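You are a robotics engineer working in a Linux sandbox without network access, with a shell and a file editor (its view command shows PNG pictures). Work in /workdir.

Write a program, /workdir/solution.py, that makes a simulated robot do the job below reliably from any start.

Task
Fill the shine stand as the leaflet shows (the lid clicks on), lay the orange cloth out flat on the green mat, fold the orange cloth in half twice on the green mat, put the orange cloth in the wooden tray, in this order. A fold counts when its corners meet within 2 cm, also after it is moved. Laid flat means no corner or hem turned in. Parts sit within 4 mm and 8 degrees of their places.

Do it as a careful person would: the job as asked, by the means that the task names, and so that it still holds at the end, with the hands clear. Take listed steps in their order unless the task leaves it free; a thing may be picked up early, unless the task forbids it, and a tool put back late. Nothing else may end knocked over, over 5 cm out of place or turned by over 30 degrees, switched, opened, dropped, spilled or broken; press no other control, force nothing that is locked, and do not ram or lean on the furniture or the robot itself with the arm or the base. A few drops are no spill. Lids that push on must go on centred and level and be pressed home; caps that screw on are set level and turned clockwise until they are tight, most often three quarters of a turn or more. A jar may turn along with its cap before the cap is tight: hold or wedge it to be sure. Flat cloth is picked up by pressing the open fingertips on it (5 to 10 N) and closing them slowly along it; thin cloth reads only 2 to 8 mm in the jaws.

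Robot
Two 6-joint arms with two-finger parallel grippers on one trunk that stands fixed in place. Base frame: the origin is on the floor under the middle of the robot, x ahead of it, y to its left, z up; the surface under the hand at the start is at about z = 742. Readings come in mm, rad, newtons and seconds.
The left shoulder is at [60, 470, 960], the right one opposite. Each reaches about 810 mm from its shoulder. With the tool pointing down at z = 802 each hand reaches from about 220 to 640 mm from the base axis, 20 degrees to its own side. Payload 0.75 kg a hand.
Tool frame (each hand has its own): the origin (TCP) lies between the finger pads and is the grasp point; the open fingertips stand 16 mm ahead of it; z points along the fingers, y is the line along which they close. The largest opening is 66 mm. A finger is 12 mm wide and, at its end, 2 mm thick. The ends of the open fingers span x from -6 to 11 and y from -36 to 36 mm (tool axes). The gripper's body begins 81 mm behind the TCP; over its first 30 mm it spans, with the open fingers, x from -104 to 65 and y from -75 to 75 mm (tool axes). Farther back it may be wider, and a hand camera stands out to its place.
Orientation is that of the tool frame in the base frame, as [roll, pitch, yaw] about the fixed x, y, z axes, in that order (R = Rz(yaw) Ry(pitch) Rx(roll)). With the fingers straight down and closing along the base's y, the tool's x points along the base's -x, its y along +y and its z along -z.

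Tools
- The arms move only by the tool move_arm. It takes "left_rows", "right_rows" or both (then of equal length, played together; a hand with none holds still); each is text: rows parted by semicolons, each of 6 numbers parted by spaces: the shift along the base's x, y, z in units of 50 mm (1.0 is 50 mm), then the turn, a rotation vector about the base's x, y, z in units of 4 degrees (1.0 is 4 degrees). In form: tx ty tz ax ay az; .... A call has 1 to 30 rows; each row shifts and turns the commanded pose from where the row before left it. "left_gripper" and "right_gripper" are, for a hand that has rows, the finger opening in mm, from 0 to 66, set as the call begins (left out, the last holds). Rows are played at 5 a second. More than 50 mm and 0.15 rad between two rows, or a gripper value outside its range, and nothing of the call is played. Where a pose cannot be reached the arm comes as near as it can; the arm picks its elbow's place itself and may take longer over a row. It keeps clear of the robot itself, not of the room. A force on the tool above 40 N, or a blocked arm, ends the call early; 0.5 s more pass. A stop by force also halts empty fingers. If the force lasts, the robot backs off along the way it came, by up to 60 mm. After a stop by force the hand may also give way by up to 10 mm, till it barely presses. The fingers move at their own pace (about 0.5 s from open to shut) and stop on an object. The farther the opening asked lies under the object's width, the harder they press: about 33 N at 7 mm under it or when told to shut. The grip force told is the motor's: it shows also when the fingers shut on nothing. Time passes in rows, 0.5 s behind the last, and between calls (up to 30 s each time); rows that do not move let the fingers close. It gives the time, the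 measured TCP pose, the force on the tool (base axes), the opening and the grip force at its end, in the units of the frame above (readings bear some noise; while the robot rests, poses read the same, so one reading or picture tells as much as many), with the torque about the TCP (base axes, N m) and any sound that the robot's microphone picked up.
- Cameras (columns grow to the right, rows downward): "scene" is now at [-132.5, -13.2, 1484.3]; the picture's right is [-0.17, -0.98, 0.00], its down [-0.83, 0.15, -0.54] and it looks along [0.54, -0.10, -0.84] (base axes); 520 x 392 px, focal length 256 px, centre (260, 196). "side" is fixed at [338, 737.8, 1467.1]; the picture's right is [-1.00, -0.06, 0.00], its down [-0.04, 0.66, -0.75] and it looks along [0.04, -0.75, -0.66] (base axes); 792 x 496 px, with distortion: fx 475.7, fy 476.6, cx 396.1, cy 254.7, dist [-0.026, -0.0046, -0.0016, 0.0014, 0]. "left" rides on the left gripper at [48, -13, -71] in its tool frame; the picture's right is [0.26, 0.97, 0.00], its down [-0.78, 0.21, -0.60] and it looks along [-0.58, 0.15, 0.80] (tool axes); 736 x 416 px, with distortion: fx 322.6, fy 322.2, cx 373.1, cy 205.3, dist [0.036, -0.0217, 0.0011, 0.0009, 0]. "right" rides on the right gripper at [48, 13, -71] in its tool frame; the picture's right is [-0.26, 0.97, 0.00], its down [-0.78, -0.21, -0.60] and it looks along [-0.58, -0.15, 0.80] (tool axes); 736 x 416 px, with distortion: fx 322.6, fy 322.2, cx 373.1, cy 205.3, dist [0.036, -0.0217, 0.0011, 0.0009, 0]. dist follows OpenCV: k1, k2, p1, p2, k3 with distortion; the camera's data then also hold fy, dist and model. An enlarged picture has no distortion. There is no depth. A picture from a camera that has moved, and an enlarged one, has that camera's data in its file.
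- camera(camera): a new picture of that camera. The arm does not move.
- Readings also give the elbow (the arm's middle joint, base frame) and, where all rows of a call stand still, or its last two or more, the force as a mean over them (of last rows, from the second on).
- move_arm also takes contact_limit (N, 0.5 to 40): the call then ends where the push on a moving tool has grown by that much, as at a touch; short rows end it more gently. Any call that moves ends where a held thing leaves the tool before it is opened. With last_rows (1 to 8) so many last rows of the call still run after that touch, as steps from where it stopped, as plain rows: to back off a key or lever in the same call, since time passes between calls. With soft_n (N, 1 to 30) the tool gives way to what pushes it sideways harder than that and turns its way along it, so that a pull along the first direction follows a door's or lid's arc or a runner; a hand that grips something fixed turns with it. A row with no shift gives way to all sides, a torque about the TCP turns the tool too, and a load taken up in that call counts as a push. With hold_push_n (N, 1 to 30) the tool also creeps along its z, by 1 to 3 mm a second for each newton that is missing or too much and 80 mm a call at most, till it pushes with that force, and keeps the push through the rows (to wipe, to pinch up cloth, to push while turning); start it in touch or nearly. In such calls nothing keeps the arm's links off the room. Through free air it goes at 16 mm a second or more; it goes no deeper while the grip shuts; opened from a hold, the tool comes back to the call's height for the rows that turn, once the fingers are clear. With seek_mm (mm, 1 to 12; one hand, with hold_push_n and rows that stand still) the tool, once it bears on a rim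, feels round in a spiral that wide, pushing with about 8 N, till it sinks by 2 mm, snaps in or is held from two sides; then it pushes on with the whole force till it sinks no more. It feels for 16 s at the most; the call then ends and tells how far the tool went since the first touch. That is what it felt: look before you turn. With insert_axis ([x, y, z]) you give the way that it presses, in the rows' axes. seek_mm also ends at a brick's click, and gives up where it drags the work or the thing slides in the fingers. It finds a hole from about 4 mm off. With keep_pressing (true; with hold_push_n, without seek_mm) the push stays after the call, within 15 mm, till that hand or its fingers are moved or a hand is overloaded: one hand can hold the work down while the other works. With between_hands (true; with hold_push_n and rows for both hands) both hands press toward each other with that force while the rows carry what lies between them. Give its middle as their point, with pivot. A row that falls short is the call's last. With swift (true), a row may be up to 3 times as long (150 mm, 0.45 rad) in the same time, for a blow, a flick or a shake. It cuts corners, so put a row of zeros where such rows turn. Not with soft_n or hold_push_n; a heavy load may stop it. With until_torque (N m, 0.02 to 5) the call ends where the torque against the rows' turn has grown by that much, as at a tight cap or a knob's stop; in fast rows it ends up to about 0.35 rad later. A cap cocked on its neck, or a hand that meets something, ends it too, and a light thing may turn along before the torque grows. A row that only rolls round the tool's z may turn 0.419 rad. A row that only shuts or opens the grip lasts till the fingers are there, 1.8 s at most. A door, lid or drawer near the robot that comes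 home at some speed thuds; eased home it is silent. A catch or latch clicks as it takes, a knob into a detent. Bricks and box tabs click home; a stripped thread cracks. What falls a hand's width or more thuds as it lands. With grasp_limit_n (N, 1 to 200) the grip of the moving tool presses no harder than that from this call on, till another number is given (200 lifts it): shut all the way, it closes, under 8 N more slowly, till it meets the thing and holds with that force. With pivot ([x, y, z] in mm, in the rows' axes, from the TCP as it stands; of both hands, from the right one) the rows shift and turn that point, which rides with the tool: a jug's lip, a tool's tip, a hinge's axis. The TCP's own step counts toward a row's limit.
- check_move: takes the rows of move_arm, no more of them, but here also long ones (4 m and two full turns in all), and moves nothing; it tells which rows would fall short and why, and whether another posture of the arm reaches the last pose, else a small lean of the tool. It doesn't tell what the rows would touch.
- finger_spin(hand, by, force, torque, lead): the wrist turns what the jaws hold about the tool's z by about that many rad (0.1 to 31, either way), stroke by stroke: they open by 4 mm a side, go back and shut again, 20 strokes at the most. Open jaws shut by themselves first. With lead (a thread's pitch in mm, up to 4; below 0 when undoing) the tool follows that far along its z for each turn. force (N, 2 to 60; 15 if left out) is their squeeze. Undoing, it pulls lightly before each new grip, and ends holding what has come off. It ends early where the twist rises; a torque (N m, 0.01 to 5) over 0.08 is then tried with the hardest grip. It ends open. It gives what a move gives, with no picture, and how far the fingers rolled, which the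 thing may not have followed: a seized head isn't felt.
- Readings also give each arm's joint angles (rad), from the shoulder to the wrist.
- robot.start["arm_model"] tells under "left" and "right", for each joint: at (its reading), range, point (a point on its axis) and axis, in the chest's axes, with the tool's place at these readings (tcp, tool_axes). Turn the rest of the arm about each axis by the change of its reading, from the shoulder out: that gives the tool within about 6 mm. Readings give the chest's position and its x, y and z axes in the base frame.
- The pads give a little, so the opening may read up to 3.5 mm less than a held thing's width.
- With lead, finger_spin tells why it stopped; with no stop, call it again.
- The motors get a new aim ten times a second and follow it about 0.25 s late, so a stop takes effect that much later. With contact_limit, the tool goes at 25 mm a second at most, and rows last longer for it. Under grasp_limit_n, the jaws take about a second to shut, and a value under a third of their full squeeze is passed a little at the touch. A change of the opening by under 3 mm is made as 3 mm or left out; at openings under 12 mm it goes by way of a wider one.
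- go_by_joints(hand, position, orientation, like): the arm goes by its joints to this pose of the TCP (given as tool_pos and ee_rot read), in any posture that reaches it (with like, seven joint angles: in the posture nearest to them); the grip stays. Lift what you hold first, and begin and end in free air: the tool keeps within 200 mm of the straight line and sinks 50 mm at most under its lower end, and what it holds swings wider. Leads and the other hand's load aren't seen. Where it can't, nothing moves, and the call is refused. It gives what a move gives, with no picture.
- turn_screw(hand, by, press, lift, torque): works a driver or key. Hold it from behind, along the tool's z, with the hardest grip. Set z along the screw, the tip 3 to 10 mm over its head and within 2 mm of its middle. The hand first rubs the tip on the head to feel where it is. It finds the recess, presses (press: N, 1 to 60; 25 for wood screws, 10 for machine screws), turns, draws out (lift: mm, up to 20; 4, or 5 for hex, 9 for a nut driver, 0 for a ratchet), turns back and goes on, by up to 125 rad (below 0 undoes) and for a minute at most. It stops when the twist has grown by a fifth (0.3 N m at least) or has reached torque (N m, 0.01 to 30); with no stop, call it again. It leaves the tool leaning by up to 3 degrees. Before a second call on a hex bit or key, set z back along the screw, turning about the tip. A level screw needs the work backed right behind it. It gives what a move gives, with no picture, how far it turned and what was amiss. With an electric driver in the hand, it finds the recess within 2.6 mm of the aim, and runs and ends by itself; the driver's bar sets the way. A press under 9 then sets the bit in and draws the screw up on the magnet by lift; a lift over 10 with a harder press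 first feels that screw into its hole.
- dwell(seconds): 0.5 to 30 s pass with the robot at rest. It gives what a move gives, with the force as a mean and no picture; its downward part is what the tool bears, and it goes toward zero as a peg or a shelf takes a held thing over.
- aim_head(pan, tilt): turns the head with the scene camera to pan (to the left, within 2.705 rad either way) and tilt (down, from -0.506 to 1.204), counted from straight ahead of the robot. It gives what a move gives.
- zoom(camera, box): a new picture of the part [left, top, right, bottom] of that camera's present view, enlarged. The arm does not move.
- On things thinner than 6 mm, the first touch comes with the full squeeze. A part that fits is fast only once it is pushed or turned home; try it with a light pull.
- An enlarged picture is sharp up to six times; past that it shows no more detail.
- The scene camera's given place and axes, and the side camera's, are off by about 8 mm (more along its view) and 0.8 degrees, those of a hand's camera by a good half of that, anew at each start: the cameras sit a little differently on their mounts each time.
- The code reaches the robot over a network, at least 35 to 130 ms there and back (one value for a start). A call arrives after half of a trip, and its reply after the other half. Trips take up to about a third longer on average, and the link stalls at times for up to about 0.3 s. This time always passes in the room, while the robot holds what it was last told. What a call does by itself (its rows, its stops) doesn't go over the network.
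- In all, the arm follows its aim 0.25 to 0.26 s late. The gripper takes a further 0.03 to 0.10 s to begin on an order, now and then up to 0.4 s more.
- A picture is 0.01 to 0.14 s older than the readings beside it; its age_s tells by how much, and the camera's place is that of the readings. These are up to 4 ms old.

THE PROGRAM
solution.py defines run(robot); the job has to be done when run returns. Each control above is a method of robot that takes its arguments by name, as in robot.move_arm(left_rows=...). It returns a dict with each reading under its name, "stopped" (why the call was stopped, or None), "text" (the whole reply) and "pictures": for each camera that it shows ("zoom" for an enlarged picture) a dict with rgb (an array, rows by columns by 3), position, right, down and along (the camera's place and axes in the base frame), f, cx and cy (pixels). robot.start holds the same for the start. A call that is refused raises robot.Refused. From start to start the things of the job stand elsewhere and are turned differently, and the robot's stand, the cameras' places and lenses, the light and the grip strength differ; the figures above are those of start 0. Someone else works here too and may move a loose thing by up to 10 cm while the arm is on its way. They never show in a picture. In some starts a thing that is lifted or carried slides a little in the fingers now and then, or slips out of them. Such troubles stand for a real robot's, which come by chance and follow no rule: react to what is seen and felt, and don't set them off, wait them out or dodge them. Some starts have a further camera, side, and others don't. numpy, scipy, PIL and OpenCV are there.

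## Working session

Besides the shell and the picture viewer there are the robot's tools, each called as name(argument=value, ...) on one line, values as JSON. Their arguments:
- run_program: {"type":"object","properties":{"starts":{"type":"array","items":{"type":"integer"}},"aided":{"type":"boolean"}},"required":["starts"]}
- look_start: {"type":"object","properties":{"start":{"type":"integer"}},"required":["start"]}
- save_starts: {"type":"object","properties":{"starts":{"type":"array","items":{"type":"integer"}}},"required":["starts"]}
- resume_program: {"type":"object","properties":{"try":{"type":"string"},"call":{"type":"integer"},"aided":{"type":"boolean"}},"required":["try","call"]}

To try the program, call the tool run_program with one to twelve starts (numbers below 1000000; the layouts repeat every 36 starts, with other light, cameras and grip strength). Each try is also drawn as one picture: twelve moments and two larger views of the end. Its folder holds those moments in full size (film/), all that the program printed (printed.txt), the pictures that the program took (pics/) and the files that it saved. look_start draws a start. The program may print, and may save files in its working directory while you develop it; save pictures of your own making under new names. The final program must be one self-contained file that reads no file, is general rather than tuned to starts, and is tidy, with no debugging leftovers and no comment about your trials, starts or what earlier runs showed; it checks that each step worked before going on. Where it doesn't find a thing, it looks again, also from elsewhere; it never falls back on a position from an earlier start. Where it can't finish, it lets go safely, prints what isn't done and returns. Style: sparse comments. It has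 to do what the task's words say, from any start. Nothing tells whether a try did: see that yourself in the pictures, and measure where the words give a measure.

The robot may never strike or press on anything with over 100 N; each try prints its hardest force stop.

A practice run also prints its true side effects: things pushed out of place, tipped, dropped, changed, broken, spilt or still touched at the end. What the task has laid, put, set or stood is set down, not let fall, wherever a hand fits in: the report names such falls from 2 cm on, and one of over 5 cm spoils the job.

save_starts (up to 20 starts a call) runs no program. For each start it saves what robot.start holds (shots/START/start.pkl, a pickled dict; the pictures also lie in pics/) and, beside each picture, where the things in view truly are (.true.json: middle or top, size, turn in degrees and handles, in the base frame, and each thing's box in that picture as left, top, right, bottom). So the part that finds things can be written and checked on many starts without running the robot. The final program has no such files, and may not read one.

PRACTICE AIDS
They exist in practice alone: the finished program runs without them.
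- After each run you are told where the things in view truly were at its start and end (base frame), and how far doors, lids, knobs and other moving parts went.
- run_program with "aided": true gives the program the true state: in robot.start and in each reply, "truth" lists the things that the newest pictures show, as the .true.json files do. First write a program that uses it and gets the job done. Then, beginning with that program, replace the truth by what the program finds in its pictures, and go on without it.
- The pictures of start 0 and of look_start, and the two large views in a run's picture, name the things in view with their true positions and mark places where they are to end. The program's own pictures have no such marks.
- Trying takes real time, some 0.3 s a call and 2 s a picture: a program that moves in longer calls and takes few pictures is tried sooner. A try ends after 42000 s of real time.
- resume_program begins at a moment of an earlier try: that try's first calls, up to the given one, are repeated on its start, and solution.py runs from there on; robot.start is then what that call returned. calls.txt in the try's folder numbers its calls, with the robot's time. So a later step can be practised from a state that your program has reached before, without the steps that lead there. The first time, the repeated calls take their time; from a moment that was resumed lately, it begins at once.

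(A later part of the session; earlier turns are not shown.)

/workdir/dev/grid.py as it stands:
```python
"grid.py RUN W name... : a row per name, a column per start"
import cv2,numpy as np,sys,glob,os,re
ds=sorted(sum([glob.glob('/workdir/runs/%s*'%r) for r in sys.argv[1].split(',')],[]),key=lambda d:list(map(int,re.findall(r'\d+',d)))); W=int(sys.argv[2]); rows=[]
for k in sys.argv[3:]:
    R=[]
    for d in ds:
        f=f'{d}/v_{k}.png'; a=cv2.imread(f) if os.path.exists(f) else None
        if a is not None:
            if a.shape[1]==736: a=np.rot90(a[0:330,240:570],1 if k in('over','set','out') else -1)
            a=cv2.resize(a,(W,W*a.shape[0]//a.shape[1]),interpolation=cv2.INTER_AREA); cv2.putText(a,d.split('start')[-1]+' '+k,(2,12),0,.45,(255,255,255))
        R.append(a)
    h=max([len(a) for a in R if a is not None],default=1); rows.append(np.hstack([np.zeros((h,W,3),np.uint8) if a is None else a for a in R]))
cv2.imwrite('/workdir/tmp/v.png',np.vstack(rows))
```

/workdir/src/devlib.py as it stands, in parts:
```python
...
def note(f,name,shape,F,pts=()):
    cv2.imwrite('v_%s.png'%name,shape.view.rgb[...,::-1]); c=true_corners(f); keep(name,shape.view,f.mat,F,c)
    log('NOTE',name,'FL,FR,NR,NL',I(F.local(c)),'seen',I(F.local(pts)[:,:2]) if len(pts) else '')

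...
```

```bash
cd /workdir; for d in runs/066*; do echo == $d; grep -E "TR (enter|held|hang|s0|s1)|NOTE (apex)|RESULT|TROUBLE|STOP|TEXT" $d/log.txt | cut -c1-120 | sed 's/FL,FR,NR,NL//;s/seen//;s/^TR //;s/^RESULT//'; done; python3 dev/grid.py 066 245 t3 hang apex fold2 face s1 tray
```

```text
== runs/066_start1
TEXT close 19 gap 999 body 3 stand 120
TEXT close 20 gap 999 body 3 stand 139
 f1 xy 12 3d 12 [[2, -8, 2], [1, -12, 1]]
enter left [60,123,57] was [10,4,0] 2.2
held [23,18] [[22,-4,16],[14,0,9]] 2.5
hang [[-108,-15,321],[-72,-9,52],[-73,12,46],[-99,-8,321]]
NOTE apex  [[105,-11,145],[2,0,3],[9,7,1],[112,-5,146]]  
 f2 xy 17 3d 17 [[-3,2,2],[7,0,2],[14,7,1],[12,7,6]]
 face xy 18 3d 18
s0 xy 27 3d 28 [[-77,175,1],[-79,165,2],[-74,158,1],[-67,150,6]] 2.9
s1 xy 27 3d 30 [[-98,118,39],[-98,113,31],[-90,115,33],[-77,101,25]]
 stow xy 31 3d 32 [[-89,82,5],[-89,74,4],[-80,77,4],[-70,57,9]]
== runs/066_start12
 f1 xy 8 3d 8 [[5, -5, 2], [0, -5, 2]]
enter left [58,105,57] was [12,-12,0] 2.2
enter left [60,138,57] was [14,-8,0] 2.2
held [21,25] [[19,-3,25],[14,0,16]] 2.4
hang [[-102,-23,326],[-86,-15,47],[-82,-12,47],[-97,-15,326]]
NOTE apex  [[123,-11,148],[-2,6,1],[16,1,3],[127,-3,148]]  
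 f2 xy 17 3d 17 [[4,-3,1],[3,5,1],[20,1,1],[8,9,5]]
 face xy 18 3d 18
s0 xy 17 3d 17 [[-87,157,1],[-79,157,1],[-85,141,1],[-72,149,6]] 2.9
s1 xy 19 3d 21 [[-97,106,23],[-91,108,26],[-93,104,9],[-78,102,23]]
 stow xy 19 3d 19 [[-98,63,6],[-92,67,4],[-94,56,4],[-79,61,9]]
== runs/066_start15
 f1 xy 11 3d 11 [[3, -10, 2], [1, -10, 1]]
enter left [52,128,57] was [7,10,0] 2.1
held [26,21] [[22,-7,19],[14,0,10]] 2.3
hang [[-111,-17,319],[-90,-5,55],[-86,7,52],[-102,-9,322]]
NOTE apex  [[94,-23,143],[-4,3,3],[4,2,1],[103,-14,146]]  
 f2 xy 15 3d 15 [[0,3,3],[5,1,3],[12,1,1],[14,8,6]]
 face xy 15 3d 16
s0 xy 20 3d 20 [[-84,167,3],[-87,163,2],[-89,155,1],[-80,148,6]] 7.6
s1 xy 28 3d 29 [[-76,131,32],[-86,134,26],[-88,131,24],[-73,109,32]]
 stow xy 28 3d 28 [[-68,79,7],[-78,83,6],[-80,80,4],[-67,57,9]]
== runs/066_start2
 f1 xy 12 3d 12 [[1, -12, 2], [-9, -3, 3]]
enter left [46,134,57] was [3,15,0] 4.3
held [23,29] [[19,-5,28],[14,-2,21]] 2.5
hang [[-106,-24,324],[-72,3,55],[-79,-4,52],[-101,-17,324]]
NOTE apex  [[104,-18,148],[0,13,2],[15,2,12],[110,-12,148]]  
 f2 xy 22 3d 22 [[1,0,1],[5,12,1],[22,-2,5],[8,10,5]]
 face xy 22 3d 22
s0 xy 23 3d 23 [[-82,168,1],[-70,162,1],[-87,147,5],[-74,151,6]] 3.1
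s1 xy 22 3d 24 [[-96,120,38],[-82,117,35],[-92,117,34],[-82,103,28]]
 stow xy 27 3d 27 [[-93,84,7],[-79,79,6],[-89,80,5],[-81,60,9]]
== runs/066_start3
 f1 xy 12 3d 12 [[3, -9, 2], [-3, -11, 0]]
enter left [50,130,57] was [5,11,0] 2.4
held [25,25] [[21,-6,23],[16,-1,15]] 2.7
hang [[-110,-19,320],[-76,-5,57],[-80,-10,53],[-104,-12,322]]
NOTE apex  [[105,-6,146],[2,11,4],[7,1,7],[111,2,148]]  
 f2 xy 13 3d 13 [[-1,2,2],[4,11,2],[9,0,3],[4,12,6]]
 face xy 14 3d 14
s0 xy 17 3d 17 [[-85,159,3],[-76,155,2],[-87,148,2],[-73,146,6]] 3.3
s1 xy 13 3d 14 [[-63,115,38],[-55,115,39],[-66,116,37],[-56,107,32]]
 stow xy 16 3d 17 [[-64,81,6],[-56,83,6],[-67,82,4],[-57,69,9]]
== runs/066_start4
 f1 xy 15 3d 15 [[-3, -14, 0], [0, -14, 1]]
enter left [50,131,57] was [4,18,0] 2.0
held [26,22] [[22,-5,19],[11,1,12]] 2.4
hang [[-109,-18,319],[-84,-3,51],[-82,5,41],[-96,-11,320]]
NOTE apex  [[112,-26,142],[-1,2,5],[5,0,3],[125,-19,143]]  
 f2 xy 17 3d 18 [[2,1,4],[10,-1,1],[16,-1,1],[17,9,6]]
 face xy 17 3d 18
s0 xy 22 3d 22 [[-86,161,2],[-87,156,2],[-89,150,1],[-78,141,6]] 7.8
s1 xy 29 3d 30 [[-74,136,33],[-83,139,24],[-84,136,22],[-69,114,32]]
 stow xy 29 3d 29 [[-68,86,7],[-77,89,6],[-79,86,4],[-65,63,9]]
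== runs/066_start5
 f1 xy 15 3d 16 [[-13, -6, 3], [-11, -4, 0]]
enter left [40,126,57] was [6,4,0] 2.4
held [39,8] [[36,-4,6],[27,-3,21]] 2.6
hang [[-123,-4,304],[-92,24,50],[-83,5,47],[-115,-23,314]]
NOTE apex  [[95,-3,129],[-1,32,3],[10,4,10],[104,-19,137]]  
 f2 xy 38 3d 38 [[2,3,1],[2,31,2],[15,0,3],[9,-6,2]]
 face xy 40 3d 40
s0 xy 40 3d 40 [[-71,171,1],[-44,168,2],[-77,159,3],[-83,160,1]] 7.7
s1 xy 46 3d 46 [[-83,134,26],[-55,135,29],[-89,123,28],[-95,112,27]]
 stow xy 44 3d 44 [[-75,92,4],[-48,89,5],[-82,82,6],[-88,70,5]]
== runs/066_start8
 f1 xy 19 3d 19 [[9, -8, 2], [4, -18, -1]]
TEXT close 64 gap 999 body 173 stand 14
enter left [49,136,57] was [0,16,0] 2.2
TEXT close 67 gap 33 body 24 stand 14
TEXT close 68 gap 23 body 17 stand 14
TEXT close 69 gap 11 body 21 stand 14
TEXT close 71 gap 13 body 37 stand 14
held [8,-8] [[-20,-8,38],[0,0,26]] 2.1
hang [[-63,-34,329],[-75,35,49],[-76,7,52],[-87,-23,333]]
NOTE apex  [[172,-31,151],[12,27,1],[34,-4,9],[149,-20,156]]  
 f2 xy 61 3d 61 [[11,-32,2],[12,30,1],[34,-6,1],[1,-11,1]]
 face xy 61 3d 61
s0 xy 60 3d 60 [[-109,156,1],[-49,149,1],[-86,130,1],[-77,158,3]] 2.9
s1 xy 50 3d 50 [[-112,111,28],[-63,122,24],[-86,99,7],[-82,112,30]]
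 stow xy 45 3d 45 [[-109,69,4],[-65,79,4],[-85,48,4],[-82,67,6]]
```

View /workdir/tmp/v.png

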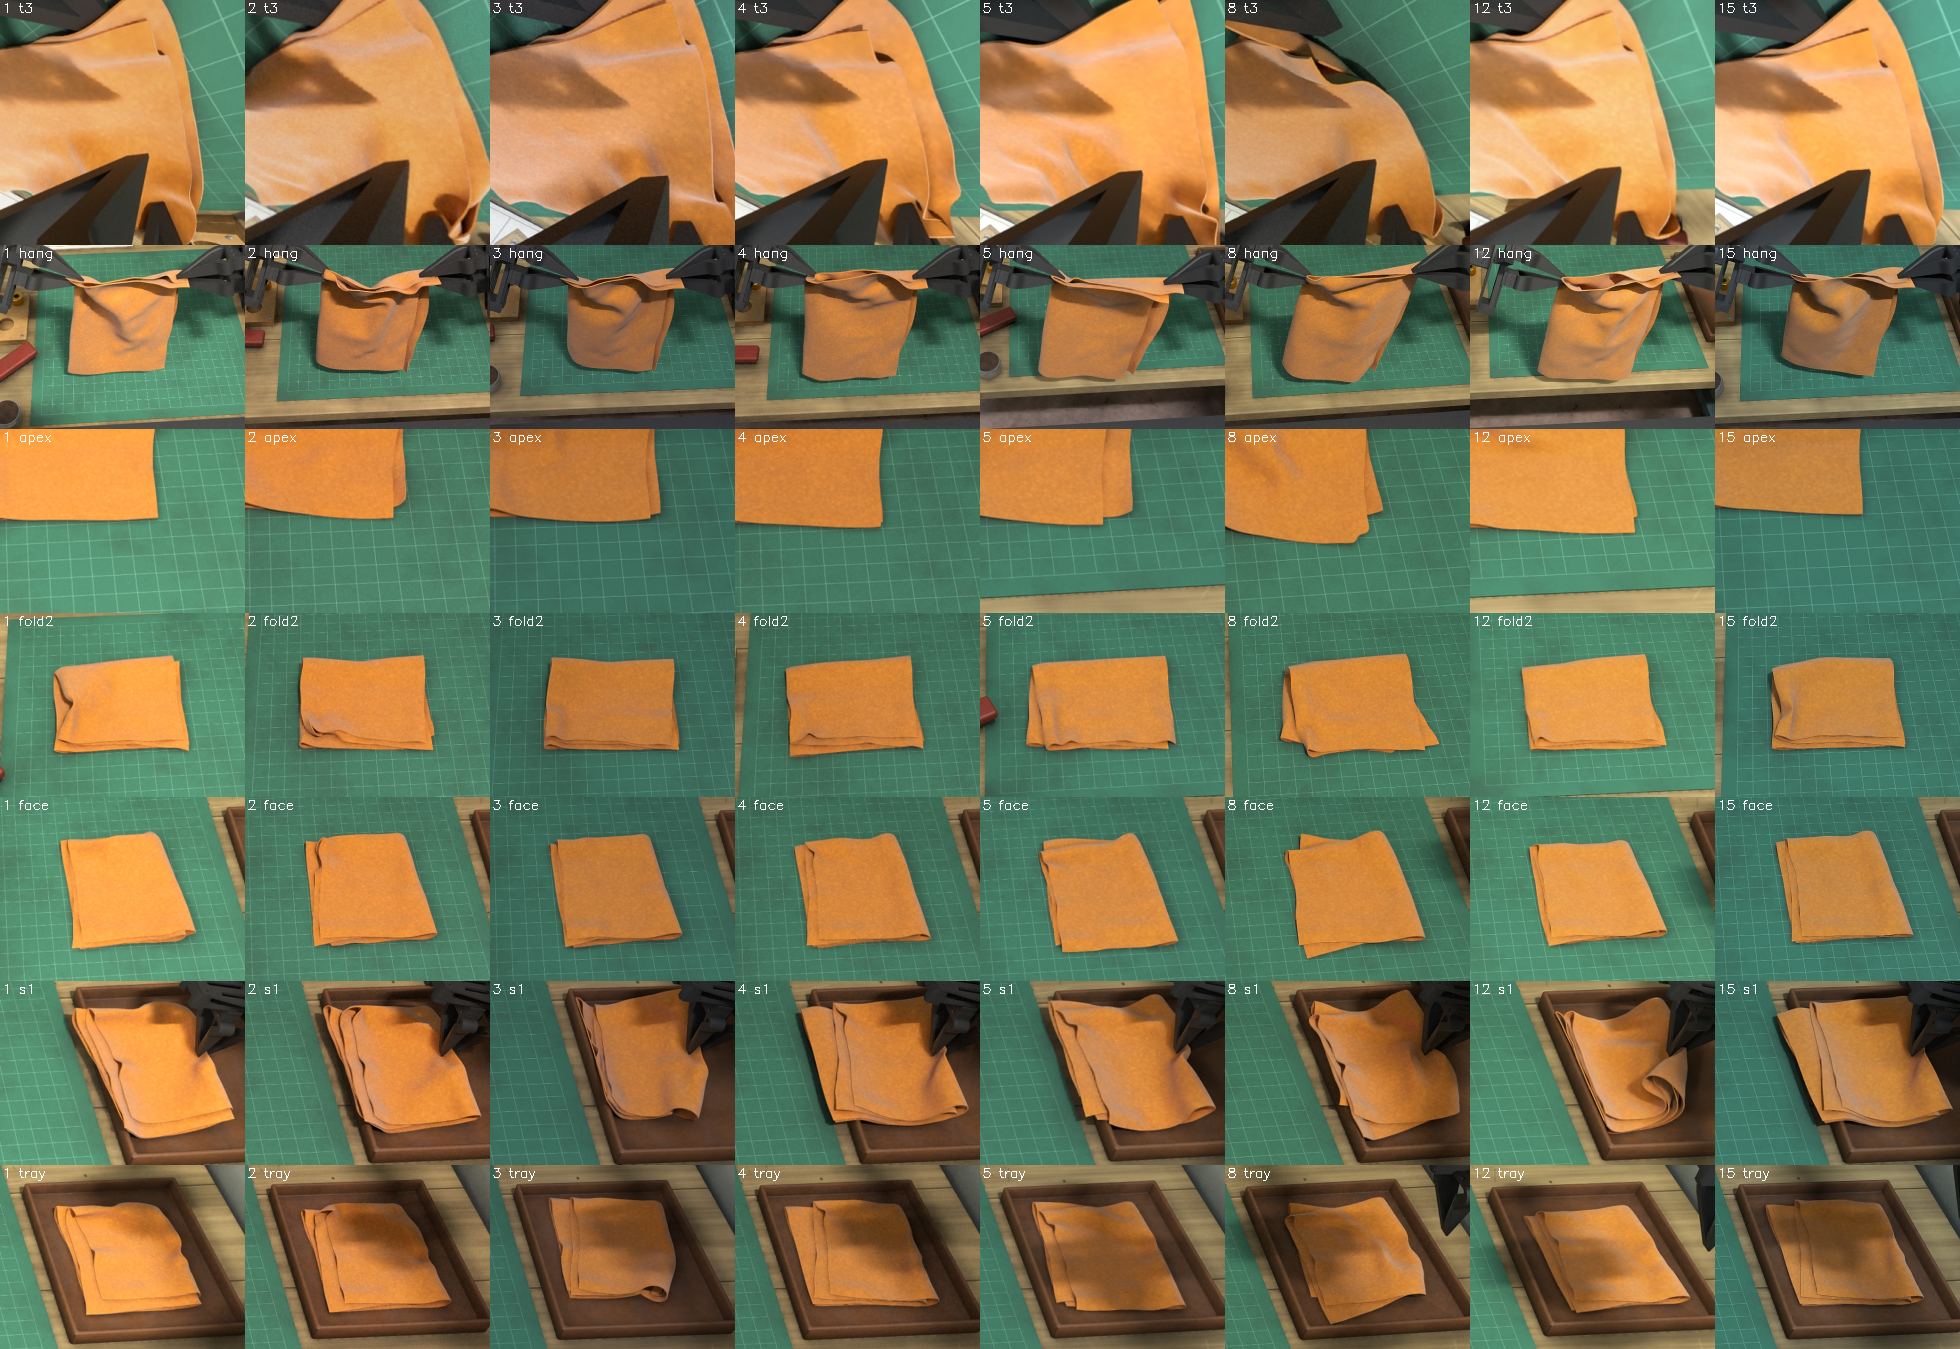

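```bash
cd /workdir
cp src/cloth.py dev/cloth_066.py; for d in runs/066*; do echo $d $(grep -E "TR (t2|t3)" $d/log.txt | sed -E 's/TR (t.) \[(\[[^]]*\]),\[[^]]*\],\[[^]]*\],(\[[^]]*\])\].*/\1 \2 \3/') $(grep -E "NOTE lay1" $d/log.txt | cut -c22-) $(grep lift $d/log.txt | sed -n 2p | grep -o "o[0-9.]*"); done;  grep -h "NOTE fold1" runs/066*/log.txt; python3 dev/grid.py 066 245 lay1 fold1 up t2 held
```

```text
runs/066_start1 t2 [9,6,35] [13,17,32] t3 [1,12,14] [6,25,14] [[-56,161,1],[-55,-131,1],[182,-143,148],[183,146,146]] seen [[-57,161],[-55,-131]] o2.2 o2.5
runs/066_start12 t2 [11,2,34] [10,18,31] t3 [3,6,18] [5,20,13] [[-55,169,-1],[-62,-124,-1],[182,-139,148],[181,152,148]] seen [[-55,168],[-63,-121]] o2.7 o2.2
runs/066_start15 t2 [8,7,34] [12,20,31] t3 [0,8,13] [6,24,12] [[-60,168,1],[-61,-123,1],[179,-142,144],[186,145,150]] seen [[-59,169],[-60,-123]] o2.1 o2.3
runs/066_start2 t2 [21,-8,34] [20,5,34] t3 [7,2,21] [8,13,16] [[-54,149,1],[-44,-142,1],[184,-144,149],[184,143,149]] seen [[-55,150],[-45,-141]] o2.4 o2.4
runs/066_start3 t2 [10,2,36] [11,15,34] t3 [1,5,15] [4,20,15] [[-56,165,1],[-61,-125,1],[182,-141,149],[184,144,146]] seen [[-56,165],[-60,-124]] o2.4 o2.4
runs/066_start4 t2 [12,2,33] [15,15,30] t3 [3,7,20] [11,22,20] [[-56,164,1],[-57,-129,1],[183,-144,146],[183,145,145]] seen [[-57,164],[-58,-129]] o2.4 o2.2
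runs/066_start5 t2 [0,15,36] [6,6,40] t3 [-12,20,5] [-5,11,17] [[-27,184,-1],[-52,-106,-1],[182,-137,146],[175,148,160]] seen [[-27,183],[-52,-105]] o1.9 o2.7
runs/066_start8 t2 [21,-14,21] [15,10,35] t3 [50,-7,26] [19,13,40] [[-52,169,1],[-45,-114,11],[183,-140,148],[188,147,145]] seen [[-52,168],[-45,-125]] o2.3 o2.3
NOTE fold1 FL,FR,NR,NL [[-139,201,1],[-136,-91,1],[-134,-103,2],[-136,193,3]] seen 
NOTE fold1 FL,FR,NR,NL [[-238,218,-1],[-243,-76,-1],[-243,-82,1],[-232,213,1]] seen 
NOTE fold1 FL,FR,NR,NL [[-185,219,1],[-189,-75,1],[-187,-85,2],[-181,209,3]] seen 
NOTE fold1 FL,FR,NR,NL [[-186,194,1],[-176,-100,1],[-185,-104,4],[-184,182,3]] seen 
NOTE fold1 FL,FR,NR,NL [[-196,210,1],[-198,-82,1],[-201,-94,1],[-192,201,3]] seen 
NOTE fold1 FL,FR,NR,NL [[-191,207,1],[-190,-87,1],[-189,-101,2],[-194,192,1]] seen 
NOTE fold1 FL,FR,NR,NL [[-211,236,-1],[-232,-57,0],[-244,-61,0],[-225,230,2]] seen 
NOTE fold1 FL,FR,NR,NL [[-197,222,1],[-193,-63,10],[-189,-82,9],[-188,213,3]] seen 
```

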